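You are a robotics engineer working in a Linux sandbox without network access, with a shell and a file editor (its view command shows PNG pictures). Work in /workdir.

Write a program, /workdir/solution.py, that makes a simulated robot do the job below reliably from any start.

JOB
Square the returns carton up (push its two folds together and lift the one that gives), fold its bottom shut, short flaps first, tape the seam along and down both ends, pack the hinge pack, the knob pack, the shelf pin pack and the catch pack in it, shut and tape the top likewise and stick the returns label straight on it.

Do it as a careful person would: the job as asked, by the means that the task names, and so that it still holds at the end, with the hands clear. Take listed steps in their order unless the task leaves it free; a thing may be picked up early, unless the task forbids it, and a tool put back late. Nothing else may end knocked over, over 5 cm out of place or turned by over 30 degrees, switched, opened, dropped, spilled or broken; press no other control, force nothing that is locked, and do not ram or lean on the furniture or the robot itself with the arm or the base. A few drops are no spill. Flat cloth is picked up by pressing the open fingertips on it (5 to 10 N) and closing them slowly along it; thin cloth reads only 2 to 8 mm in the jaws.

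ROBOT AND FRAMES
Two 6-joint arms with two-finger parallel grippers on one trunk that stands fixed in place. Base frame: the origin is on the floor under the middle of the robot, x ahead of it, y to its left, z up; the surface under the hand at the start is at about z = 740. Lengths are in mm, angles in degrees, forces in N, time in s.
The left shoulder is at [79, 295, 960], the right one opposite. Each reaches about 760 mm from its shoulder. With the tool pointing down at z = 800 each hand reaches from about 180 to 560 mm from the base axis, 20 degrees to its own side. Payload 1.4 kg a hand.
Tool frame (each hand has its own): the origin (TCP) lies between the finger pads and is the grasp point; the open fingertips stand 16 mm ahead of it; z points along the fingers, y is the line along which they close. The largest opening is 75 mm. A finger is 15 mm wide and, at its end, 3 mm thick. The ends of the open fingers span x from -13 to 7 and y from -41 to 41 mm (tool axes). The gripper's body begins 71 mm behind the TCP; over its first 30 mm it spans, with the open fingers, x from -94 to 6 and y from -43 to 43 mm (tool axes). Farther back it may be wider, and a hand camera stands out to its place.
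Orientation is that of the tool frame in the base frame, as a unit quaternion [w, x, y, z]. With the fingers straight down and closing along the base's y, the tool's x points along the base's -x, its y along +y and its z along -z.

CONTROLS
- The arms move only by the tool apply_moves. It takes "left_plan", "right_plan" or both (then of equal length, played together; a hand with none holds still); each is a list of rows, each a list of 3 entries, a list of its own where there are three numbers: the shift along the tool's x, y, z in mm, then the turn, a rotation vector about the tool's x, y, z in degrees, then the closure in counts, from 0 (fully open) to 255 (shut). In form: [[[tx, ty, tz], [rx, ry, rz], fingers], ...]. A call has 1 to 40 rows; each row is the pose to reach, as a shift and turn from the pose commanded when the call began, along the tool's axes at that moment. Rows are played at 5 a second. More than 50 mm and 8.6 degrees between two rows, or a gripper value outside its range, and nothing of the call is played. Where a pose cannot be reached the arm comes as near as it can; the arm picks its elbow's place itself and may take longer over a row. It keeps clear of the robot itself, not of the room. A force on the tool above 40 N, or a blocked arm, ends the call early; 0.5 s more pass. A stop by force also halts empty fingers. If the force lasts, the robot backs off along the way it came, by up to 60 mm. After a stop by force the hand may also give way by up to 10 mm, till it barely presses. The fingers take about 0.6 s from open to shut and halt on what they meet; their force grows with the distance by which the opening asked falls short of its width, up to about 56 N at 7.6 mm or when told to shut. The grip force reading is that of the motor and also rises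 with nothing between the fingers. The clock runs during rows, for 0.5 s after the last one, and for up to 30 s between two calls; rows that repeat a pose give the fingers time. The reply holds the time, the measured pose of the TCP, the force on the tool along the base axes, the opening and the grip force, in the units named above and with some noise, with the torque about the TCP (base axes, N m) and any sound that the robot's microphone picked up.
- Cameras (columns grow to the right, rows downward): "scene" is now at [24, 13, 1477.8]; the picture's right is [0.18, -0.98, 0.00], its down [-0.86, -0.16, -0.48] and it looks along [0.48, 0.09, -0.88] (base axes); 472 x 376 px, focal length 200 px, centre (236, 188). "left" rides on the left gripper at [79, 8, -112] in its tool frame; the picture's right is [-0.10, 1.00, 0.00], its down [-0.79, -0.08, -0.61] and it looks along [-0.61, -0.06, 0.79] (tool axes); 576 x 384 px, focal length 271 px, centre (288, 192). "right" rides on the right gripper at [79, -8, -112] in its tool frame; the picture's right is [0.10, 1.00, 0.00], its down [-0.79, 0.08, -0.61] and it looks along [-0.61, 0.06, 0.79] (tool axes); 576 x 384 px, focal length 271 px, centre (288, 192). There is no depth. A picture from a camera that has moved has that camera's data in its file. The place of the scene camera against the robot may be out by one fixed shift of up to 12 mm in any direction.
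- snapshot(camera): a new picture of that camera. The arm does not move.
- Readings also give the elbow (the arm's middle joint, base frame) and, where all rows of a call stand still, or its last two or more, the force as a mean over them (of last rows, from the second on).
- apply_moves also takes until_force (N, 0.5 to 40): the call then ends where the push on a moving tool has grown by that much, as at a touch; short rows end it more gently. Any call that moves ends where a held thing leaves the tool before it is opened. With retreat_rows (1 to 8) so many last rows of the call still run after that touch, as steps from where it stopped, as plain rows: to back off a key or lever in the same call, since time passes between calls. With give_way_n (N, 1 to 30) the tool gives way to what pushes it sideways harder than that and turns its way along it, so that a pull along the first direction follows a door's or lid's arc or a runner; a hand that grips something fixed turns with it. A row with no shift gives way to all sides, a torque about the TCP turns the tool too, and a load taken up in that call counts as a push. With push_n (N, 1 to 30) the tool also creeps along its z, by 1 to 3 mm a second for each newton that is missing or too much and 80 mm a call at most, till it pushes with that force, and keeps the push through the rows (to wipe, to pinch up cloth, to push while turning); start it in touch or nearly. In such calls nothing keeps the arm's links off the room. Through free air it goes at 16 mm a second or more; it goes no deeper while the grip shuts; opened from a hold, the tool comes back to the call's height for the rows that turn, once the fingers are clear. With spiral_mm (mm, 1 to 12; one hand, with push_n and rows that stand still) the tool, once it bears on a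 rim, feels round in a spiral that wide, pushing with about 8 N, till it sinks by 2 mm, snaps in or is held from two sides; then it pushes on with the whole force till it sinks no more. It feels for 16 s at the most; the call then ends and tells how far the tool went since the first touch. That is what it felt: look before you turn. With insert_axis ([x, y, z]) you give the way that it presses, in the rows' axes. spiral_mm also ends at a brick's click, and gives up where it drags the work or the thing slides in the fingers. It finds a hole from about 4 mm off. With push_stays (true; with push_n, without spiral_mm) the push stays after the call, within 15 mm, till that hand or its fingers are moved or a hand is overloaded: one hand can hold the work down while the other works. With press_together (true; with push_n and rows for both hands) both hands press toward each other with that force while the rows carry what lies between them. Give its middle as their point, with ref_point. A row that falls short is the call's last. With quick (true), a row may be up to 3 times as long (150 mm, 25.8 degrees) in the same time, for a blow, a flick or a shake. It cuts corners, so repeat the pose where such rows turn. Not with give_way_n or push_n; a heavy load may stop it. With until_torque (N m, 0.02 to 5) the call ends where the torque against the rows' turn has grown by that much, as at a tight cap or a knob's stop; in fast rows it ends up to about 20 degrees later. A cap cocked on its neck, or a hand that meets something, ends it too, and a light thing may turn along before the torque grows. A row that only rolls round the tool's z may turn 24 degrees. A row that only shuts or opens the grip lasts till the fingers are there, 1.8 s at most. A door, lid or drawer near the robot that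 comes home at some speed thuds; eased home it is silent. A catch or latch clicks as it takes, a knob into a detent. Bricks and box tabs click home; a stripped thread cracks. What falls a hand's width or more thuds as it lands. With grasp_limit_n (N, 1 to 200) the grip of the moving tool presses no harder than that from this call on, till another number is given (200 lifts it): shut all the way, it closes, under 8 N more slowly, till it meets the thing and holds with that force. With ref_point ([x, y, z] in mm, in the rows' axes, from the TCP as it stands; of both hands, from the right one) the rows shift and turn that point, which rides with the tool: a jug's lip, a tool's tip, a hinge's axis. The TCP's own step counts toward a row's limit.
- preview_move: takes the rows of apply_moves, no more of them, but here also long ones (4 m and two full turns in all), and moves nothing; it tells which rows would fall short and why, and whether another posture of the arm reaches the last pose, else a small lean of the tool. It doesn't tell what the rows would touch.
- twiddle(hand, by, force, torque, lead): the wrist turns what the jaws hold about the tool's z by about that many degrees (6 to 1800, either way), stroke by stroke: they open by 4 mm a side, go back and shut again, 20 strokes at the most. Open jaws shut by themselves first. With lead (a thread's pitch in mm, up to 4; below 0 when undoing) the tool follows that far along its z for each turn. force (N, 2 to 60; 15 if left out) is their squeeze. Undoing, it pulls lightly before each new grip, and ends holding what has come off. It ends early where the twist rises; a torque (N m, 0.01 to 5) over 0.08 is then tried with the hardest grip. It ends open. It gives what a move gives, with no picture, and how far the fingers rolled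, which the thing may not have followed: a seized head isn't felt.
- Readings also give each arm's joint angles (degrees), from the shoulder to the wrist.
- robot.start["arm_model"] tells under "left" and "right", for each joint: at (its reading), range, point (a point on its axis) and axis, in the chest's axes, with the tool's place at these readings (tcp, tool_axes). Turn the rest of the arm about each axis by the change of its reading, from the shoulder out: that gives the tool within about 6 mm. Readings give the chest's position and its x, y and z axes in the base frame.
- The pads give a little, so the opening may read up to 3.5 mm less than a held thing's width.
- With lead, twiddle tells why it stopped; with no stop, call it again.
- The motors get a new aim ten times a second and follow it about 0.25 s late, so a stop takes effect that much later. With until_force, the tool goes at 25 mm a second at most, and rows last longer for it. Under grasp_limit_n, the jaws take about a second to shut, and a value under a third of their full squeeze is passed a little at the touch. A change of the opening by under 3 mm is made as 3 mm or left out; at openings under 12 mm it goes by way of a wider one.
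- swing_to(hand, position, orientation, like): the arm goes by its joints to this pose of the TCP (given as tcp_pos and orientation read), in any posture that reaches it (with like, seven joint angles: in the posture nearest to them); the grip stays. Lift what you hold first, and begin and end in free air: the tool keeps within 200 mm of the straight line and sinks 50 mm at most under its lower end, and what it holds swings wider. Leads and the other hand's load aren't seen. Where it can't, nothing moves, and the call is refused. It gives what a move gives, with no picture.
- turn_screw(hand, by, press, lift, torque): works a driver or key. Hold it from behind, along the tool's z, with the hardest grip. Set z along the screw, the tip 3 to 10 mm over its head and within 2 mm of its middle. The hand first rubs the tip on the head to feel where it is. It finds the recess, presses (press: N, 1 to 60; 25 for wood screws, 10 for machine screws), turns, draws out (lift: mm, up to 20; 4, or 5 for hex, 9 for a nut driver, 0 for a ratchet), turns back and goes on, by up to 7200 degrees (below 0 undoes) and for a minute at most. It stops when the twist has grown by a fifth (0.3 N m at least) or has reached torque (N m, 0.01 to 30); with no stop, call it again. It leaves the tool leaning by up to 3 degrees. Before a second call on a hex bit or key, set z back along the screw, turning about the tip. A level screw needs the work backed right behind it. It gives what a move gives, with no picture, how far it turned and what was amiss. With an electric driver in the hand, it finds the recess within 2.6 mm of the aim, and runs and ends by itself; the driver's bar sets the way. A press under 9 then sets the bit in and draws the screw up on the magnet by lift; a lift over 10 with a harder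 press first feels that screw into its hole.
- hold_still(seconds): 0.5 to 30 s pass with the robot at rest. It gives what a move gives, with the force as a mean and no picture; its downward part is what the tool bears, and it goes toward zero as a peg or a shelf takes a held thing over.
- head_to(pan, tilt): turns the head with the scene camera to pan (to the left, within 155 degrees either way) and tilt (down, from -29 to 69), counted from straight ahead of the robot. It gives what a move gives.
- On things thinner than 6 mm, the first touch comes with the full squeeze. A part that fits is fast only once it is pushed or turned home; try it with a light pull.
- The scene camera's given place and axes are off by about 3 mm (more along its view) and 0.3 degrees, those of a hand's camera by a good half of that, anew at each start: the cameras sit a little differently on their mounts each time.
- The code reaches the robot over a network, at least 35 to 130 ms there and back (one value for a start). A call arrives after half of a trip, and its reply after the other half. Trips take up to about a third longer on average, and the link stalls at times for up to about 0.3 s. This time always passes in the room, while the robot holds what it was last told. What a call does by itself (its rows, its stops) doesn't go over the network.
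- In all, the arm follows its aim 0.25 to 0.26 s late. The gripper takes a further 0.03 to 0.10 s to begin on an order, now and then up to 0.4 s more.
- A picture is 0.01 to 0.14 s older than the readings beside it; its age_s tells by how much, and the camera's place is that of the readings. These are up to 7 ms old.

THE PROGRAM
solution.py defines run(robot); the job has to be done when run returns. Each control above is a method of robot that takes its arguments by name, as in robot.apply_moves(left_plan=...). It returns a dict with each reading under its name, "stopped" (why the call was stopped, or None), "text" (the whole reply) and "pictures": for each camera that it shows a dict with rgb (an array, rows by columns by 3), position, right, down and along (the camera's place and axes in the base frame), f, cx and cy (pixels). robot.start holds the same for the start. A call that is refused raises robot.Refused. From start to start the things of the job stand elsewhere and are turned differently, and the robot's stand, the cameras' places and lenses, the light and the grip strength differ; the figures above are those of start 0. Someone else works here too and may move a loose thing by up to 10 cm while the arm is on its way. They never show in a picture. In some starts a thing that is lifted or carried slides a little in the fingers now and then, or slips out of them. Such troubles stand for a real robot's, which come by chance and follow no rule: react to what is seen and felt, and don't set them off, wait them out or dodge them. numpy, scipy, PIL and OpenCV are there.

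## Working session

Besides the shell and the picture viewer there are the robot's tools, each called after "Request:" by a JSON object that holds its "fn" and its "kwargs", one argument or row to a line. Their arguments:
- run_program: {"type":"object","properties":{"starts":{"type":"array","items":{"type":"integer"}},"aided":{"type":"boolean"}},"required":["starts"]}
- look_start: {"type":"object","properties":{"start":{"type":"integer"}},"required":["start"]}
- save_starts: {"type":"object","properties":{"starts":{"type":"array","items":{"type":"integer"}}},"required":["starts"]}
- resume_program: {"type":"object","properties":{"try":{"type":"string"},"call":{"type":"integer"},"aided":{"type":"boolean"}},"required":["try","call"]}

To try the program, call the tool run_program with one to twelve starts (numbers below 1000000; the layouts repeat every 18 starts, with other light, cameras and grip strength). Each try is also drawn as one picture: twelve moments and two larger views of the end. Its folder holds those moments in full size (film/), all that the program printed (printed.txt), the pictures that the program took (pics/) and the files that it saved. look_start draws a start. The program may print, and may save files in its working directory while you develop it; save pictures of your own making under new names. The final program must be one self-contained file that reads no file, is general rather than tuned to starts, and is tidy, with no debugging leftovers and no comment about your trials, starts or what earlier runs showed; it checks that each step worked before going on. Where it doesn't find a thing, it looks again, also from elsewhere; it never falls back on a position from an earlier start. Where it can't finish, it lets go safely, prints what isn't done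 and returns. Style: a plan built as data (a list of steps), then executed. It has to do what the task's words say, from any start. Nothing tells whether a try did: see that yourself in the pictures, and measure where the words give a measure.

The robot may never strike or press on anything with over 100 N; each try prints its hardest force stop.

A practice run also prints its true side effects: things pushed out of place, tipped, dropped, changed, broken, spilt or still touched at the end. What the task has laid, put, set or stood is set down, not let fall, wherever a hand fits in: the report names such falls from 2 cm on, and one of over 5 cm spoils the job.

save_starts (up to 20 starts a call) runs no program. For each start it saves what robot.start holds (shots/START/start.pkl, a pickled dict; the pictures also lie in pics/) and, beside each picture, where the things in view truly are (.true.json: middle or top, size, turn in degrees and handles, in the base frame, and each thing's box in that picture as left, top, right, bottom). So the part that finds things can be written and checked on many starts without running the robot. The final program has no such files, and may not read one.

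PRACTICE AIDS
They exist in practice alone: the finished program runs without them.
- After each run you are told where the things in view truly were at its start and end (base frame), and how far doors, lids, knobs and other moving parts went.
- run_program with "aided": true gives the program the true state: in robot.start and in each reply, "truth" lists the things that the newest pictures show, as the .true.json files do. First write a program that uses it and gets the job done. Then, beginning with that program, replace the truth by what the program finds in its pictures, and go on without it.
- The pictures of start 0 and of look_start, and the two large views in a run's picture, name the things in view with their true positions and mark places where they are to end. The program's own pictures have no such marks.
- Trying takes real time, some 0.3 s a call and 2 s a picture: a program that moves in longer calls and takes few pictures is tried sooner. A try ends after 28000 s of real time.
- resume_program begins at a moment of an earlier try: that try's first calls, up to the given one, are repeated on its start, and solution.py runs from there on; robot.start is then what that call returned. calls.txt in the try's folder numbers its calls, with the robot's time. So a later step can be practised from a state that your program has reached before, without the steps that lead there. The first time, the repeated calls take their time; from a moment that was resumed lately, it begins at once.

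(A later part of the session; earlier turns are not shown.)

```bash
cd /workdir && cat src/head.txt && cat src/c_rig.py && cat src/e_plan.py
```

```text
"""Squares the returns carton up, shuts and tapes its bottom, packs it, shuts and tapes its top, and labels it.

The job is the list PLAN near the end of this file. Lengths are in mm, angles in degrees and forces in N."""
from b_arm import *


# ---------------------------------------------------------------- moving the hands

class Way:
    """A waypoint: tool pose, finger gap, and a force to exert at a point of the tool."""

    def __init__(self, pose=None, gap=None, push=(0, 0, 0), at=(0, 0, 0)):
        self.pose, self.gap = pose, gap
        self.push, self.at = np.array(push, float), np.array(at, float)

    def within(self, frame):
        return Way(frame @ self.pose, self.gap, frame.R @ self.push, self.at)


class Hand:
    """One arm's readings and command, and what it holds. arm is the true one, nominal is what the readings assume."""
    adrift = False

    def __init__(self, name, reading):
        self.name = name
        self.arm, self.nominal = Arm(name), Arm(name)
        self.arm.base = self.nominal.base.turned(Y, -0.9, vec(0, 0, 960)) - 1.2 * Z
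        self.offset = np.zeros(6)
        self.let_go()
        self.update(reading)
        self.sent = self.nominal.forward(self.q)
        self.aim = Way(self.sent, self.gap)
        self.aim.pose = self.pose()

    def hold(self, thing, grip):
        """Notes that the thing rides with the tool, whose pose in the thing's frame is grip."""
        self.thing, self.grip, self.held = thing, grip, thing.at(grip.inv()).balls()
        self.weight, self.weight_at = thing.weight, grip.inv() @ thing.balance

    def let_go(self):
        self.thing, self.held, self.weight, self.weight_at = None, np.zeros((0, 4)), 0.0, np.zeros(3)

    def update(self, reading):
        self.q = np.delete(np.array(reading[self.name + "_joint angles"], float), 2)
        self.gap = reading[self.name + "_finger_gap"]
        self.squeeze = reading[self.name + "_finger_force"]
        self.force = np.array(reading[self.name + "_contact_force"], float)

    def load(self, q, way):
        """The joint torques that it takes to carry the held thing and to push as the waypoint says."""
        return self.arm.torques(q, way.pose @ (way.at, self.weight_at), (way.push, Z * self.weight)).sum(axis=0)

    def posture(self):
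        """The links' true angles."""
        q = self.q + self.offset
        return q + self.arm.sag(q) - Arm.FLEX * self.load(q, self.aim)

    def pose(self):
        return self.arm.forward(self.posture())

    def tool(self, gap=None, touching=False):
        """Balls round the tool and its load. For work by touch, the fingertips may come closer."""
        balls = self.arm.tool_outline(self.gap if gap is None else gap)
        if touching:
            balls[:, 3] -= np.maximum(0, 16 - 0.3 * (TIP[2] - balls[:, 2]))
        return np.vstack([balls, self.held])

    def outline(self, pose=None, gap=None):
        q = self.posture() if pose is None else self.arm.inverse(pose)[0]
        return self.arm.outline(q, self.tool(gap))

    def command(self, way):
        """The pose that the motors have to aim at for the waypoint, with the push and the load's sag."""
        q = self.arm.inverse(way.pose)[0]
        aim = q - self.offset - self.arm.sag(q) + (Arm.GIVE + Arm.FLEX) * self.load(q, way)
        return self.nominal.forward(np.clip(aim, Arm.LOW + 0.5, Arm.HIGH - 0.5))


class Rig:
    """Moves the hands through true poses, allowing for joint offsets and soft joints."""

    def __init__(self, robot):
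        self.robot = robot
        self.reading = robot.start
        self.left, self.right = self.hands = [Hand(name, robot.start) for name in HANDS]
        self.lenses = {camera: np.zeros(6) for camera in HANDS + ("scene",)}
        self.tints = {camera: np.zeros(3) for camera in self.lenses}

    def take(self, reading):
        self.reading = reading
        for hand in self.hands:
            hand.update(reading)
            if hand.thing:
                hand.thing.pose = hand.pose() @ hand.grip.inv()
        return reading

    def other(self, hand):
        return self.right if hand is self.left else self.left

    def go(self, hand, *ways, **options):
        self.move({hand: ways}, **options)

    def move(self, paths, step=30.0, turn=7.0, rest=0, **options):
        """Plays one list of waypoints for each hand given, all equally long."""
        last = {hand: hand.aim for hand in paths}
        rows = {hand: [] for hand in paths}
        for stage in zip(*paths.values()):
            goal, count = {}, 1
            for hand, way in zip(paths, stage):
                a, way = last[hand], way if isinstance(way, Way) else Way(way)
                at = way.at if way.at.any() or not a.push.any() else a.at
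                goal[hand] = b = Way(a.pose if way.pose is None else way.pose,
                                     a.gap if way.gap is None else way.gap, way.push, at)
                shift, angle = a.pose.distance(b.pose)
                shift = max(shift, norm(a.pose @ at - b.pose @ at)) + 2.5 * norm(b.push - a.push)
                count = max(count, math.ceil(shift / step - 1e-6), math.ceil(angle / turn - 1e-6))
            for hand in paths:
                a, b = last[hand], goal[hand]
                rows[hand] += [Way(a.pose.toward(b.pose, part, b.at), b.gap, a.push + (b.push - a.push) * part, b.at)
                               for part in np.arange(1, count + 1) / count]
            last = goal
        self.play({hand: ways + ways[-1:] * rest for hand, ways in rows.items()}, options)

    def play(self, rows, options, patience=12):
        queue, before = [], {hand: hand.sent for hand in rows}
        for ways in zip(*rows.values()):
            poses = {hand: hand.command(way) for hand, way in zip(rows, ways)}
            sizes = [before[hand].distance(poses[hand]) for hand in rows]
            count = max(1, max(math.ceil(max(shift / 48, angle / 8.3)) for shift, angle in sizes))
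            queue += [{hand: (before[hand].toward(poses[hand], k / count), way) for hand, way in zip(rows, ways)}
                      for k in range(1, count + 1)]
            before = poses
        while queue:
            count = 1
            while count < min(40, len(queue)) and all(
                    hand.sent.distance(queue[count][hand][0])[1] < 160 for hand in rows):
                count += 1
            part, queue = queue[:count], queue[count:]
            plans = {}
            for hand in rows:
                steps = [(hand.sent.inv() @ row[hand][0], row[hand][1].gap) for row in part]
                plans[hand.name + "_plan"] = [[pose.p.tolist(), rotvec(pose.R).tolist(), 255 * max(0, 1 - gap / 75)]
                                              for pose, gap in steps]
            self.take(self.robot.apply_moves(**plans, **options))
            why = self.reading["stopped"] or "".join(re.findall(".*out of reach.*", self.reading["text"]))
            if why:
                count = int((re.findall(r"row (\d+)", why) or [count])[0])
                self.halted(part[:count], why)
                if not (patience and self.harmless(why)):
                    raise Failure("a move was cut short: " + why)
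                rest = {hand: [row[hand][1] for row in part[count:] + queue] for hand in rows}
                return self.play(rest, options, patience - 1)
            for hand in rows:
                hand.sent, hand.aim = part[-1][hand]

    def harmless(self, why):
        """Whether a row has only fallen a little short, or a thing that is said to be lost is still in the jaws."""
        if "left the tool" in why:
            return all(hand.gap > 1.5 and hand.squeeze > 10 for hand in self.hands if f"{hand.name} hand" in why)
        short = re.search(r"short by ([\d.]+) mm and ([\d.]+)", why)
        return not self.reading["stopped"] and short and max(map(float, short.groups())) <= 8

    def halted(self, rows, why):
        """After a stop the command is the measured pose, or lies on the path as far as the tool got."""
        for hand in rows[0]:
            now = hand.nominal.forward(hand.q)
            path = [(hand.sent, hand.aim)] + [row[hand] for row in rows]
            tries = [(a[0].toward(b[0], part), a[1], b[1], part)
                     for a, b in list(zip(path, path[1:]))[-6:] for part in np.linspace(0, 1, 11)]
            sent, a, b, part = min(tries, key=lambda t: np.dot(t[0].distance(now), (1, 2)))
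            hand.sent, hand.aim = sent, Way(a.pose.toward(b.pose, part), b.gap, b.push, b.at)
            if "now the measured" in why or f"{hand.name} hand out of reach" in why:
                hand.sent, hand.aim = now, Way(hand.pose(), b.gap)
            hand.adrift = True

    def anchor(self, hand):
        """Gives the hand's command anew, as a place, since a halt leaves it known only roughly."""
        with contextlib.suppress(self.robot.Refused):
            self.take(self.robot.swing_to(hand=hand.name, position=hand.sent.p.tolist(),
                                          orientation=np.roll(Rotation.from_matrix(hand.sent.R).as_quat(), 1).tolist(),
                                          like=list(self.reading[hand.name + "_joint angles"])))
            hand.adrift = False
from d_things import *


# ---------------------------------------------------------------- planning

FAR, LINK_MARGIN = 40.0, 10.0


def attitudes():
    """Tool orientations all over the lower hemisphere and a little beyond."""
    ways = [(lean, swing, roll) for lean in range(0, 101, 10)
            for swing in np.linspace(0, 360, max(1, round(30 * sind(lean))), endpoint=False)
            for roll in range(0, 360, 15)]
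    lean, swing, roll = np.array(ways).T
    return rot(Z, swing) @ rot(Y, -lean) @ rot(Z, roll - swing) @ DOWN


ATTITUDES = attitudes()


def clearance(balls, blocks, others=None):
    """The least gap, up to FAR, between each set of balls and the blocks or other balls."""
    flat = balls.reshape(-1, 4)
    gaps = np.full(len(flat), FAR)
    *places, radii = flat.T.copy()
    low, high = places - (radii + FAR), places + (radii + FAR)

    def near(a, b):
        close = (high[2] > a[2]) & (low[2] < b[2])
        for k in (0, 1):
            close &= (high[k] > a[k]) & (low[k] < b[k])
        return np.flatnonzero(close)

    for block in blocks:
        reach = np.abs(block.pose.R) @ block.half
        some = near(block.pose.p - reach, block.pose.p + reach)
        if len(some):
            gaps[some] = np.minimum(gaps[some], block.gaps(flat[some]))
    sizes = np.digitize(others[:, 3], (3, 12, 20, 40, 52, 60, 65, 70)) if others is not None else ()
    for part in [others[sizes == size] for size in set(sizes)]:
        part[:, 3] += LINK_MARGIN * (part[:, 3] > 40)
        some = near((part[:, :3] - part[:, 3:]).min(axis=0), (part[:, :3] + part[:, 3:]).max(axis=0))
        distance, nearest = spatial.cKDTree(part[:, :3]).query(flat[some, :3], distance_upper_bound=100 + part[:, 3].max())
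        gaps[some] = np.minimum(gaps[some], distance - part[nearest % len(part), 3] - flat[some, 3])
    return gaps.reshape(balls.shape[:-1]).min(axis=-1)


def strain(room, gap):
    """The cost of a posture that is short of joint room or of clearance."""
    return np.maximum(0, 18 - room) ** 2 / 8 + np.maximum(0, 16 - gap) ** 2 / 4 + 1e3 * ((room < 3) | (gap < 2))


class Stage:
    """Tool poses that would all do at one moment, with a cost for each and what is in the way then.

    The hand must also have room when it is moved by each of the shifts, and with a load that it has yet to take.
    It may come nearer by leeway where what is in the way gives."""

    def __init__(self, poses, cost, blocks, gap=0.0, others=None, shifts=(), load=np.zeros((0, 4)), leeway=0):
        self.poses, self.cost, self.blocks, self.gap, self.others = poses[:], cost, blocks, gap, others
        self.shifts, self.load, self.leeway = [np.zeros(3), *shifts], load, leeway

    def clearance(self, hand, q):
        tool = np.vstack([hand.tool(self.gap, touching=True), self.load])
        return self.leeway + np.concatenate([clearance(hand.arm.outline(q[k:k + 300], tool), self.blocks, self.others)
                                             for k in range(0, len(q), 300)])


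def choose(hand, stages, keep=250, smooth=1.0):
    """The best pose of each stage, such that the arm moves little between them, and the worst cost."""
    layers = []
    for stage in stages:
        q, room = map(np.array, zip(*[hand.arm.inverse(stage.poses + shift) for shift in stage.shifts]))
        cost = stage.cost + strain(room.min(axis=0), FAR)
        best = np.argsort(cost)[:keep * 3]
        cost = cost[best] + strain(90, np.min([stage.clearance(hand, shifted[best]) for shifted in q], axis=0))
        order = np.argsort(cost)[:keep]
        layers.append((best[order], q[0, best[order]], cost[order]))
    total, back = layers[0][2], []
    for (_, before, _), (_, q, cost) in zip(layers, layers[1:]):
        sums = total + smooth * ((q[:, None] - before) ** 2).sum(-1) / 100
        back.append(sums.argmin(axis=1))
        total = cost + sums.min(axis=1)
    picks = [total.argmin()]
    for links in reversed(back):
        picks.insert(0, links[picks[0]])
    return ([stage.poses[layer[0][k]] for stage, layer, k in zip(stages, layers, picks)],
            max(layer[2][k] for layer, k in zip(layers, picks)))


def rate(hand, stages, keep=2000):
    """For stages whose poses go together by their index, as with a grip that is kept: the cost of each index."""
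    postures = [[hand.arm.inverse(stage.poses + shift) for shift in stage.shifts] for stage in stages]
    rooms = [np.min([room for _, room in shifted], axis=0) for shifted in postures]
    cost = sum(stage.cost for stage in stages) + strain(np.min(rooms, axis=0), FAR)
    best, gaps = np.argsort(cost)[:np.clip((cost < 1e3).sum(), 1, keep)], np.zeros(len(cost))
    gaps[best] = np.min([stage.clearance(hand, q[best]) for stage, shifted in zip(stages, postures) for q, _ in shifted], axis=0)
    return cost + strain(90, gaps)


def ever_closer(stages):
    """Tries for a plan: first with the full margins round the arm, then with less of them."""
    for extra in (0, 4, 4):
        for stage in stages:
            stage.leeway += extra
        yield


def route(hand, goal, tool, blocks, others):
    """Postures that lead from the hand's aim to the goal posture, clear of everything; None if none is found."""
    arm = hand.arm
    start = arm.inverse(hand.aim.pose)[0]
    ends = arm.outline(np.array([start, goal]), tool)
    slack = clearance(ends, blocks, others)
    if slack[1] < -8 or arm.room(goal) < 1:
        return None

    def length(a, b):
        return np.abs((a - b) * (1.5, 1.5, 1.2, 1, 1, 0.8)).max(axis=-1) + 0.1 * norm(a - b)

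    def free(q, wanted):
        balls = arm.outline(q, tool)
        moved = norm(balls[:, None, :, :3] - ends[..., :3])[..., :len(tool)].mean(axis=-1)
        need = np.minimum(wanted, (slack - 1 + 0.15 * moved).min(axis=1))
        return clearance(balls, blocks, others) >= need

    def joined(a, b, wanted):
        return free(line(a, b, 3 + int(length(a, b) / 4))[1:-1], wanted).all()

    rng = np.random.default_rng(0)
    for wanted, count in ((25, 150), (25, 500), (12, 500), (4, 500)):
        if joined(start, goal, wanted):
            return [goal]
        vias = start + (goal - start) * rng.uniform(0, 1, (count, 1))
        vias += (rng.normal(size=(count, 6)) * (20, 20, 25, 30, 25, 25) - (0, 18, 5, 0, 0, 0)) * rng.uniform(
            0.2, 1.3, (count, 1))
        shifted = [arm.inverse(arm.forward(end) + rng.normal(size=(count // 4, 3)) * 90)[0] for end in (start, goal)]
        vias = np.vstack([vias, *shifted])
        vias = vias[(arm.room(vias) > 8) & (np.abs(vias[:, 4] - 90) < 68)]
        vias = vias[free(vias, wanted + 10)]
        outward, inward = [], []
        for via in vias[np.argsort(length(start, vias) + length(vias, goal))][:count // 4]:
            first, second = joined(start, via, wanted), joined(via, goal, wanted)
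            if first and second:
                return [via, goal]
            outward += [via] * bool(first)
            inward += [via] * bool(second)
        pairs = sorted(itertools.product(outward, inward),
                       key=lambda p: length(start, p[0]) + length(*p) + length(p[1], goal))
        for a, b in pairs[::1 + len(pairs) // 60]:
            if joined(a, b, wanted):
                return [a, b, goal]
    return None


class Bench(Rig):
    """The robot with what it knows of the things before it."""

    def __init__(self, robot):
        super().__init__(robot)
        self.things = []

    def blocks(self, *without):
        without += self.left.thing, self.right.thing
        return TRUNK + [block for thing in self.things if thing not in without for block in thing.blocks()]

    def plan(self, hand, stages, what, **options):
        for _ in ever_closer(stages):
            poses, cost = choose(hand, stages, **options)
            if cost < 1e3:
                return poses
        raise NoRoom(f"the {hand.name} hand has no room to {what}")

    def best_grip(self, stages, what, hands=None):
        """The hand and the index of the poses that suit all the stages best."""
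        for _ in ever_closer(stages):
            cost, hand = min(((rate(hand, stages), hand) for hand in hands or self.hands), key=lambda option: option[0].min())
            if cost.min() < 1e3:
                return hand, cost.argmin()
        raise NoRoom(f"no hand has room to {what}")

    def plan_grip(self, stages, what, hands=None):
        hand, index = self.best_grip(stages, what, hands)
        return hand, [stage.poses[index] for stage in stages]

    def travel(self, hand, pose, gap=None, rest=2, without=()):
        """Takes the hand to the pose through free air."""
        gap = hand.aim.gap if gap is None else gap
        tool = hand.tool(hand.gap if hand.thing else gap)
        postures = route(hand, hand.arm.inverse(pose)[0], tool, self.blocks(*without), self.other(hand).outline())
        if postures is None:
            raise Failure(f"no free way for the {hand.name} hand")
        ways, before = [], hand.arm.inverse(hand.aim.pose)[0]
        for q in postures:
            poses = hand.arm.forward(line(before, q, 60))
            steps = [poses[k].distance(poses[k + 1]) for k in range(59)]
            count = math.ceil(max(np.max(steps, axis=0) * 59 / (40, 8)) + 0.01)
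            ways += [Way(hand.arm.forward(posture), gap) for posture in line(before, q, count + 1)[1:]]
            ways += ways[-1:] * (rest if q is postures[-1] else 1)
            before = q
        self.play({hand: ways}, {})
        if hand.adrift:
            self.anchor(hand)
```

```bash
cd /workdir && cat src/g_fit.py src/h_look.py
```

```text
from f_see import *


# ---------------------------------------------------------------- fitting shapes to pictures

@functools.cache
def prism(half, sides):
    """A block's faces (normals, distances), and points on its edges with the edges' directions and faces."""
    turns = np.arange(sides) * 360 / sides
    normals = np.vstack([rot(Z, turns) @ X, Z, -Z])
    corners = rot(Z, turns + 180 / sides) @ X / cosd(180 / sides) * half
    up = Z * half[2]
    edges = [(corners[k] - up, corners[k] + up, k, (k + 1) % sides) for k in range(sides)]
    edges += [(corners[k - 1] + end * up, corners[k] + end * up, k, face)
              for k in range(sides) for end, face in ((1, sides), (-1, sides + 1))]
    marks = [(a + (b - a) * (k + 0.5) / count, unit(b - a), faces) for a, b, *faces in edges
             for count in [round(norm(b - a) / 9)] for k in range(count)]
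    reach = (np.vstack([corners + up, corners - up]) @ normals.T).max(axis=0)
    return normals, reach, *map(np.array, zip(*marks))


def hidden(points, eye, block):
    """Whether the block lies between the eye and each point."""
    normals, reach = prism(tuple(block.half), block.sides)[:2]
    back = block.pose.inv()
    start, end = normals @ (back @ eye) - reach + 0.4, (back @ points) @ normals.T - reach + 0.4
    cut = start / (start - end + 1e-9)
    return np.where(start > end, cut, 0).max(axis=1) < np.where(start > end, 1, np.minimum(cut, 1)).min(axis=1)


def unscreened(points, picture, screens):
    """Which points the picture shows with none of the blocks before them."""
    return picture.shows(picture.project(points)) & ~np.any([hidden(points, picture.pose.p, block) for block in screens], axis=0)


def outline(blocks, picture, screens=()):
    """Points on the blocks' edges that the picture can show, the edges' directions, and each point's block."""
    found = []
    for k, block in enumerate(blocks):
        normals, reach, points, ways, faces = prism(tuple(block.half), block.sides)
        facing = (normals @ (block.pose.inv() @ picture.pose.p) > reach)[faces]
        sharp = (normals[faces[:, 0]] * normals[faces[:, 1]]).sum(axis=1) < 0.5
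        keep = (facing.sum(axis=1) == 1) | facing.all(axis=1) & sharp
        found.append((block.pose @ points[keep], ways[keep] @ block.pose.R.T, np.full(keep.sum(), k)))
    points, ways, owners = map(np.concatenate, zip(*found))
    keep = (points - picture.pose.p) @ picture.pose.R[:, 2] > 30
    for block in [*blocks, *screens]:
        keep[keep] = ~hidden(points[keep], picture.pose.p, block)
    points, ways = points[keep], ways[keep]
    along = picture.project(points + ways) - picture.project(points)
    return points, unit(along[:, ::-1] * (1, -1) + 1e-9), owners[keep]


def layers(across):
    """Which of a picture's edge images holds the edges that are square to each direction."""
    return np.round(heading(across) * DIRECTIONS / 180).astype(int) % DIRECTIONS


def search(blocks, picture, shifts, screens):
    """How much better than chance the picture shows the blocks' edges after each of the shifts along y and x."""
    points, across, _ = outline(blocks, picture, screens)
    every = slice(None, None, 1 + len(points) // 150)
    lens = np.array([picture.f * X, picture.f * Y, Z]) + np.outer((*picture.centre, 0), Z)
    step, total = shifts[1] - shifts[0], np.zeros((len(shifts),) * 2, np.float32)
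    for point, layer in zip(points[every], layers(across[every])):
        mapping = lens @ picture.pose.R.T @ np.column_stack([X * step, Y * step, point + shifts[0] * (X + Y) - picture.pose.p])
        total += cv2.warpPerspective(picture.wide_edges[layer], mapping, total.shape, flags=cv2.WARP_INVERSE_MAP)
    return total / (127 * (len(points[every]) + 10))


def refine(shape, spread, pictures, screens=(), widths=(5, 3, 1.5)):
    """Finds the numbers x, which are zero to within spread, with which the blocks shape(x) lie on the pictures' edges.

    Returns them, the share of the edges that is seen where it should be, and how well each number is fixed."""
    spread = np.array(spread, float)
    x, offsets = 0 * spread, np.linspace(-3, 3, 37)
    for width in widths:
        blocks = shape(x)
        moves = [[b.pose @ a.pose.inv() for a, b in zip(blocks, shape(x + 0.1 * step))] for step in np.eye(len(x))]
        moves = Pose([[move.p for move in row] for row in moves], [[move.R for move in row] for row in moves])
        slopes, strengths = [], []
        for picture in pictures:
            picture = picture.coarse(blocks[0].pose.p, width / 2)
            points, across, owners = outline(blocks, picture, screens)
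            pixels = picture.project(points)
            size = np.hypot(0.6, width * picture.f / norm(points - picture.pose.p))[:, None]
            probes = pixels[:, None] + across[:, None] * (size * offsets)[..., None]
            shown = picture.shows(probes)
            strength = picture.read(picture.edges, probes + np.outer(layers(across), (0, len(picture.rgb)))[:, None])
            slope = ((picture.project(moves[:, owners] @ points) - pixels) * across).sum(axis=-1).T / 0.1
            slopes.append((slope / size)[shown[:, 12:25].all(axis=1)])
            strengths.append(((strength / 255) ** 2 * shown * size)[shown[:, 12:25].all(axis=1)])
        slopes, strengths = np.vstack(slopes), np.vstack(strengths)
        change = 0 * x
        for _ in range(12):
            votes = strengths * np.exp(-0.5 * (offsets - (slopes @ change)[:, None]) ** 2)
            votes /= votes.sum(axis=1, keepdims=True) + 1
            firmness = 0.3 * slopes.T * votes.sum(axis=1) @ slopes + np.diag(spread ** -2.0)
            change = np.linalg.solve(firmness, 0.3 * slopes.T @ votes @ offsets - x / spread ** 2)
        x = x + change
    return x, votes.sum() / (len(votes) + 5), np.sqrt(np.diag(np.linalg.inv(firmness)))


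def support(block, pictures, screens):
    """How much better than chance the pictures show the block's edges."""
    total, count = 0.0, 30
    for picture in pictures:
        picture = picture.coarse(block.pose.p, 3)
        points, across, _ = outline([block], picture, screens)
        pixels = picture.project(points)
        columns, rows = np.round(pixels[picture.shows(pixels)]).astype(int).T
        total += picture.wide_edges[layers(across[picture.shows(pixels)]), rows, columns].sum()
        count += len(rows)
    return total / (127 * count)


def likeness(picture, points, colour):
    """How nearly the picture shows the colour at each point, and which points it shows."""
    found, shown = picture.colours(points)
    return np.exp(-(((found - colour) / (0.7, 0.16, 0.16)) ** 2).sum(axis=-1)) * shown, shown


def peaks(score, count):
    """The rows and columns of the highest summits."""
    summits = np.where(score == ndimage.maximum_filter(score, 11), score, -np.inf)
    return np.unravel_index(np.argsort(-summits, axis=None)[:count], score.shape)


def spots_of(thing, pictures, table, others, count):
    """The places on the table, clear of the other blocks, that show most of the thing's colour."""
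    places = MAP[::4, ::4] + Z * ((thing.pose @ thing.mark)[2] - TABLE)
    found, shown = np.sum([likeness(picture, places, thing.colour) for picture in pictures], axis=0)
    free = (clearance(dots(places)[..., None, :], others) > 10) & (table.gaps(dots(MAP[::4, ::4])) < 1)
    score = cv2.GaussianBlur(found / (shown + 0.5) * free, (0, 0), min(12, norm(thing.parts[0].half) / 16)) * free
    return places[peaks(score, count)]


def best_views(thing, pictures, count):
    points = np.vstack([block.balls(50)[:, :3] for block in thing.looks()])
    return sorted(pictures, key=lambda p: -p.shows(p.project(points)).mean() ** 2 * np.sqrt(
        p.f / max(300, norm(p.pose.p - thing.pose.p))))[:count]


def fit(thing, pictures, screens):
    """The thing moved onto the edges near it, and how surely the pictures show it there."""
    x, share, _ = refine(lambda x: thing.changed(x).looks(), thing.spread, pictures, screens)
    thing = thing.changed(x)
    balls = np.vstack([block.balls(12 if thing.colour else 30) for block in thing.looks()])
    seen = [balls[unscreened(balls[:, :3], picture, screens), :3] for picture in pictures]
    share *= min(1, 4 * max(map(len, seen)) / len(balls))
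    share *= 0.75 if np.mean(clearance(balls[:, None], screens) < -6) > 0.03 else 1
    if thing.colour:
        found = sum(likeness(picture, points, thing.colour)[0].sum() for picture, points in zip(pictures, seen))
        share *= min(1, 0.3 + found / (sum(map(len, seen)) + 1) / 0.04)
    yellowness = np.concatenate([picture.colours(points)[0][:, 2] for picture, points in zip(pictures, seen) if len(points)] + [[0]])
    return thing, share * (0.6 if np.median(yellowness) < thing.pallor else 1)


def likeliest(options):
    """Of fits (thing, share), the first one unless another is clearly better."""
    best = max(options, key=lambda option: option[1])
    return best if best[1] > options[0][1] + 0.04 else options[0]


def hunt(thing, pictures, screens, spot, reach, views=3):
    """Looks for the thing with its mark within reach of the spot."""
    size = max(norm(block.pose.p - thing.pose @ thing.mark) + norm(block.half) for block in thing.looks())
    step, turn = 3.0 if size < 150 else 5.0, thing.turn
    shifts, mark, options = np.arange(-reach, reach + 1, step), vec(*spot[:2], (thing.pose @ thing.mark)[2]), []
    chosen = [picture.coarse(mark, step) for picture in
              best_views(thing.at(placed(thing.mark, mark, thing.pose.R)), pictures, views)]
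    for angle in np.linspace(-turn, turn, 1 + 2 * math.ceil(math.radians(turn) * size / (2.5 * step))):
        twin = thing.at(placed(thing.mark, mark, rot(Z, angle) @ thing.pose.R))
        score = sum(search(twin.looks(), picture, shifts, screens) for picture in chosen)
        options += [(score[row, column], twin.at(twin.pose + (shifts[column], shifts[row], 0)))
                    for row, column in zip(*peaks(score, 3))]
    tried = []
    for _, twin in sorted(options, key=lambda option: -option[0]):
        if len(tried) < 4 and all(max(twin.pose.distance(other.pose)) > 15 for other in tried):
            tried.append(twin)
    return max((fit(twin, best_views(twin, pictures, 2 * views), screens) for twin in tried), key=lambda option: option[1])
from g_fit import *


# ---------------------------------------------------------------- looking

# Postures from which the hands' cameras see the table in overlapping views, with all joints well apart.
VIEWS = {"left": [(57, 29, 93, 76, 126, 49), (-7, -35, 135, 50, 63, 75), (-7, -32, 146, 46, 55, 90),
                  (38, 39, 102, -21, 42, 96), (40, 49, 55, 70, 40, -2), (50, 46, 63, 70, 110, -85),
                  (52, 7, 135, -21, 99, -103)],
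         "right": [(38, 35, 75, 48, 44, 33), (-50, 6, 148, 22, 20, 102), (-84, -2, 137, 21, 45, 107),
                   (15, 27, 97, 77, 137, 39), (78, -35, 145, 74, 150, -40), (42, 15, 116, 23, 75, -105),
                   (-8, 4, 111, 63, 80, -23)]}
CLEARLY = 0.68
CAMERA, SIGHT = vec(79, 0, -113), unit((-0.3, 0, 0.95))

PACKS = {"hinge pack": ((85, 52, 40), (-0.6, -0.41, -0.52)), "knob pack": ((70, 50, 38), (-0.6, -0.55, 0)),
         "shelf pin pack": ((80, 45, 30), (-0.6, 0.6, -0.16)), "catch pack": ((65, 50, 35), (-0.5, 0.39, 0.27))}


class Unseen(Thing):
    """The space that the hands keep out of while the things on the table are not known."""
    parts = [box((450, 0, 780), (600, 1800, 76)), box((630, -150, 873), (200, 700, 280)),
             box((400, 450, 1100), (1200, 100, 900))]


class Eyes(Bench):
    """Finds the things and keeps track of them."""

    def __init__(self, robot):
        super().__init__(robot)
        self.table, self.leaflet = Table("table", Pose(Z * TABLE)), Leaflet("leaflet", level(0, 0, TABLE + 133, -90))
        self.carton, self.feeder = Carton("carton"), Feeder("label feeder", Pose(Z * (TABLE + 37)))
        self.gun = Gun("tape gun", Pose(Z * (TABLE + 29)))
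        self.packs = {name: Pack(name, *looks) for name, looks in PACKS.items()}

    def picture(self, camera, subject=None):
        return Picture(self.robot.snapshot(camera=camera)["pictures"][camera], camera, self, subject)

    def pictures_of(self, thing):
        """New pictures from the scene camera and from each hand's camera that has the thing in view."""
        rays = [hand.pose().inv() @ thing.balls(60)[:, :3] - CAMERA for hand in self.hands]
        return [self.picture("scene")] + [self.picture(hand.name, thing) for hand, ray in zip(self.hands, rays)
                                          if np.mean((unit(ray) @ SIGHT > 0.8) & (norm(ray) < 520)) > 0.15]

    def screens(self, thing):
        return [block for other in self.things if other not in (thing, self.table) for block in other.looks()]

    def aside(self, *hands):
        """Takes the hands high up, out of the scene camera's view."""
        for hand in hands or self.hands:
            pose = hand.arm.forward(vec(0, -30, 75, 60, 90, 0))
            if max(hand.aim.pose.distance(pose)) > 5:
                self.travel(hand, pose, rest=0)

    def tour(self):
        """Pictures of the whole table from the hands' cameras, and last from the scene camera."""
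        pictures, unseen = [], Unseen("unseen", Pose())
        self.things.append(unseen)
        self.aside(self.right)
        for hand in self.hands:
            for view in VIEWS[hand.name]:
                pose = hand.arm.forward(vec(*view) + hand.offset)
                with contextlib.suppress(Failure):
                    if clearance(hand.outline(pose, 75), self.blocks()) > 4:
                        self.travel(hand, pose, None if hand.thing else 75)
                        pictures.append(self.picture(hand.name))
            self.aside(hand)
        self.things.remove(unseen)
        return pictures + [self.picture("scene")]

    def peek(self, target, toward=-Z, distances=(250, 300, 350), hands=None):
        """A picture of the target from a hand's camera that looks about in the given direction."""
        rays = ATTITUDES @ SIGHT
        off = np.degrees(np.arccos(np.clip(rays @ unit(toward), -1, 1)))
        index, distance = grid(np.flatnonzero(off < 45), distances)
        index = index.astype(int)
        poses = placed(CAMERA, target - rays[index] * distance[:, None], ATTITUDES[index])
        stage = Stage(poses, off[index] ** 2 / 40 + (distance - distances[0]) / 20, self.blocks(), 75, leeway=-15)
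        hand, (pose,) = self.plan_grip([stage], "look", hands)
        self.aside(self.other(hand))
        self.travel(hand, pose, None if hand.thing else 75)
        return self.picture(hand.name)

    def spots(self, thing, pictures):
        return spots_of(thing, pictures, self.table.looks()[0], self.screens(thing), 3)

    def find(self, thing, pictures, variants):
        """Searches the whole table for the thing. True if the pictures surely show it."""
        others, options = self.screens(thing), []
        for twin in variants:
            if not thing.colour:
                found, _ = hunt(twin, pictures[-1:], others, *thing.range)
                options.append(fit(found, best_views(found, pictures, 6), others))
                continue
            for spot in self.spots(twin, pictures):
                options.append(hunt(twin, pictures, others, spot, 20 + 0.6 * norm(twin.parts[0].half)))
                if options[-1][1] > CLEARLY + 0.08:
                    break
        return self.accept(thing, *likeliest(options), pictures)

    def accept(self, thing, found, share, pictures):
        if share > thing.sure:
            vars(thing).update(vars(found))
        return share > thing.sure

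    def survey(self):
        self.robot.head_to(pan=-10, tilt=62)
        self.things = []
        pictures = self.tour()
        for camera, tint in self.tints.items():
            seen = [picture.colours(MAP[40:300:6, 120:780:6]) for picture in pictures if picture.camera == camera]
            tint += np.median(np.vstack([colours[shown] for colours, shown in seen]), axis=0)
        self.find(self.carton, pictures[-1:], [self.carton])
        calibrate(self, pictures, self.carton.blocks())
        for thing in (self.table, self.carton, self.leaflet, self.feeder, self.gun, *self.packs.values()):
            if not self.find(thing, pictures, [thing]):
                self.seek(thing, pictures)
            self.things.append(thing)
        self.carton.turn = 60

    def glance(self, thing):
        """Corrects the thing's pose from new pictures, with the hands where they are. True if it is seen."""
        pictures = self.pictures_of(thing)
        return self.accept(thing, *fit(thing, pictures, self.screens(thing)), pictures)

    def follows(self, thing):
        """Whether the scene camera sees the thing about so, whichever way it is tilted."""
        x, share, _ = refine(lambda x: thing.at(nudged(thing.pose, x)).looks(), (6, 6, 6, 4, 3, 3), [self.picture("scene")],
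                             self.screens(self.carton), (8, 5, 3, 1.5))
        self.watch(f"follows {share:.2f} {np.round(x)}")
        return share > 0.5

    def look(self, thing):
        """Finds the thing anew: at its place, near it, and at last from elsewhere. Returns how it has moved."""
        before, pictures, screens = thing.pose, self.pictures_of(thing), self.screens(thing)
        options = [fit(thing, pictures, screens)]
        if options[0][1] < CLEARLY:
            for twin in thing.variants():
                found, share = hunt(twin, pictures, screens, twin.pose @ twin.mark, 125)
                options.append((found, share - 0.05 * (found.pose.distance(twin.pose)[0] > 30)))
        if not self.accept(thing, *likeliest(options), pictures):
            self.seek(thing)
            raise Moved(f"the {thing.name} had to be looked for")
        return thing.pose @ before.inv()

    def seek(self, thing, pictures=()):
        """Looks for the thing with the hands out of the way, then closely at likely spots, and at last all over."""
        self.aside()
        pictures = [*pictures, self.picture("scene")]
        if self.find(thing, pictures, thing.variants()):
            return
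        for spot in self.spots(thing, pictures) if thing.colour and self.leaflet in self.things else ():
            with contextlib.suppress(Failure):
                pictures.insert(0, self.peek(spot))
                if self.find(thing, pictures, thing.variants()):
                    return
        if not self.find(thing, self.tour(), thing.variants()):
            raise Failure(f"the {thing.name} is not to be seen")

    def look_at_flaps(self):
        """Finds the carton and its upper flaps, however far these are from where they should be."""
        carton, angles = self.carton, np.arange(-24, 93, 4)
        self.look(carton)
        if carton.taped:
            return
        pictures, screens = self.pictures_of(carton), self.screens(carton)
        covered = max(carton.angles[1, Carton.LONG, side] for side in (1, -1)) > 20
        for key in itertools.product([1], (Carton.SHORT, Carton.LONG)[int(covered):], (1, -1)):
            others = carton.blocks(key) + screens
            score = np.array([support(carton.leaf(key, angle), pictures, others) for angle in angles])
            if score.max() > max(0.33, score[np.abs(angles - carton.angles[key]) < 7].max(initial=0) + 0.15):
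                carton.angles[key] = float(angles[score.argmax()])

    def look_at_lean(self):
        """Finds how far the lying carton is out of square, which hardly shows from above."""
        carton, pictures = self.carton, []
        for hand in self.hands:
            out = hand.arm.side * carton.pose.R[:, 0]
            with contextlib.suppress(Failure):
                pictures.append(self.peek(carton.pose.p + 110 * out, -out - Z, (300, 350), [hand]))
        self.aside()
        pictures.append(self.picture("scene"))
        options = [fit(carton.sheared(lean, 1), pictures, self.screens(carton)) for lean in (carton.lean, 0, 12, 24, 36, 48, 60)]
        self.watch("floor leans " + " ".join(f"{t.lean:.0f}:{share:.2f}" for t, share in options))
        self.accept(carton, *max(options, key=lambda option: option[1]), pictures)
        carton.guesses = []

    def sees_inside(self, pack):
        """Whether a look into the open carton shows the pack's colour."""
        x, y = grid(range(-104, 105, 3), range(-76, 77, 3))
        points = self.carton.pose @ np.column_stack([x, y, np.full(len(x), -10)])
        found, _ = likeness(self.peek(points.mean(axis=0), -Z, (300, 330, 360), [self.right]), points, pack.colour)
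        return (found > 0.3).sum() > 10

    def lies_outside(self, pack):
        """Whether a search of the table finds the pack, and elsewhere than in the carton."""
        with contextlib.suppress(Failure):
            self.seek(pack)
            return (np.abs(self.carton.pose.inv() @ pack.pose.p)[:2] > (110, 80)).any()
        return False

    def bare_of_tape(self):
        """The parts of the carton's upper seam and end walls on which no tape is seen."""
        carton, across = self.carton, np.outer((-9, -3, 3, 9, -58, -46, 46, 58), Y)

        def covered(picture, stations):
            colours, shown = picture.colours(carton.pose @ (stations[:, None] + across))
            redder = colours[:, :4, 1].mean(axis=1) - colours[:, 4:, 1].mean(axis=1)
            return (redder > 0.06) & shown.all(axis=1)

        bare = []
        for name, stations, out, hand in (("seam", line((-100, 0, 55), (100, 0, 55), 11), Z, self.left),
                                          ("left end", line((-114, 0, 42), (-114, 0, 22), 3), -X, self.left),
                                          ("right end", line((114, 0, 42), (114, 0, 22), 3), X, self.right)):
            seen = covered(self.picture("scene"), stations) if out is Z else np.zeros(len(stations), bool)
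            for steep in (0.8, 0.4):
                if not seen.all():
                    seen |= covered(self.peek(carton.pose @ stations.mean(axis=0), -carton.pose.R @ (out + Z * steep),
                                              (200, 250, 300), [hand]), stations)
            bare += [name] * int((~seen).sum() > 1)
        return bare

    def confirm(self, thing, *poses):
        """The poses, which were planned for the thing, adjusted to where it is now."""
        before, parts = thing.pose, thing.parts
        change = self.look(thing)
        shift, turn = before.distance(thing.pose)
        if shift > 12 or turn > 8 or thing.parts is not parts:
            raise Moved(f"the {thing.name} has moved")
        return [change @ pose for pose in poses]

    def check_grip(self, hand, least=0):
        """Finds how the held thing sits in the jaws. Returns its slip in mm and degrees, unless that is under least."""
        thing, tool, before = hand.thing, hand.pose(), hand.grip
        pictures, screens = self.pictures_of(thing), self.screens(thing)
        options = []
        for along, out, pitch in [(0, 0, 0), *itertools.product((-12, 0, 12), (0, 12), (-16, 0, 16))]:
            def held(x):
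                return thing.at(nudged(tool, x + (along, 0, out, 0, pitch, 0)) @ before.inv())

            x, share, _ = refine(lambda x: held(x).looks(), (8, 3, 8, 2, 8, 3), pictures, screens, (8, 5, 3, 1.5))
            options.append((share, held(x), np.hypot(*held(x).pose.distance(thing.pose))))
            if share > 0.75:
                break
        share, found, slip = max(options, key=lambda option: option[0] - option[2] / 300)
        if slip >= least and self.accept(thing, found, share, pictures):
            hand.hold(thing, thing.pose.inv() @ tool)
        return before.distance(hand.grip)
```

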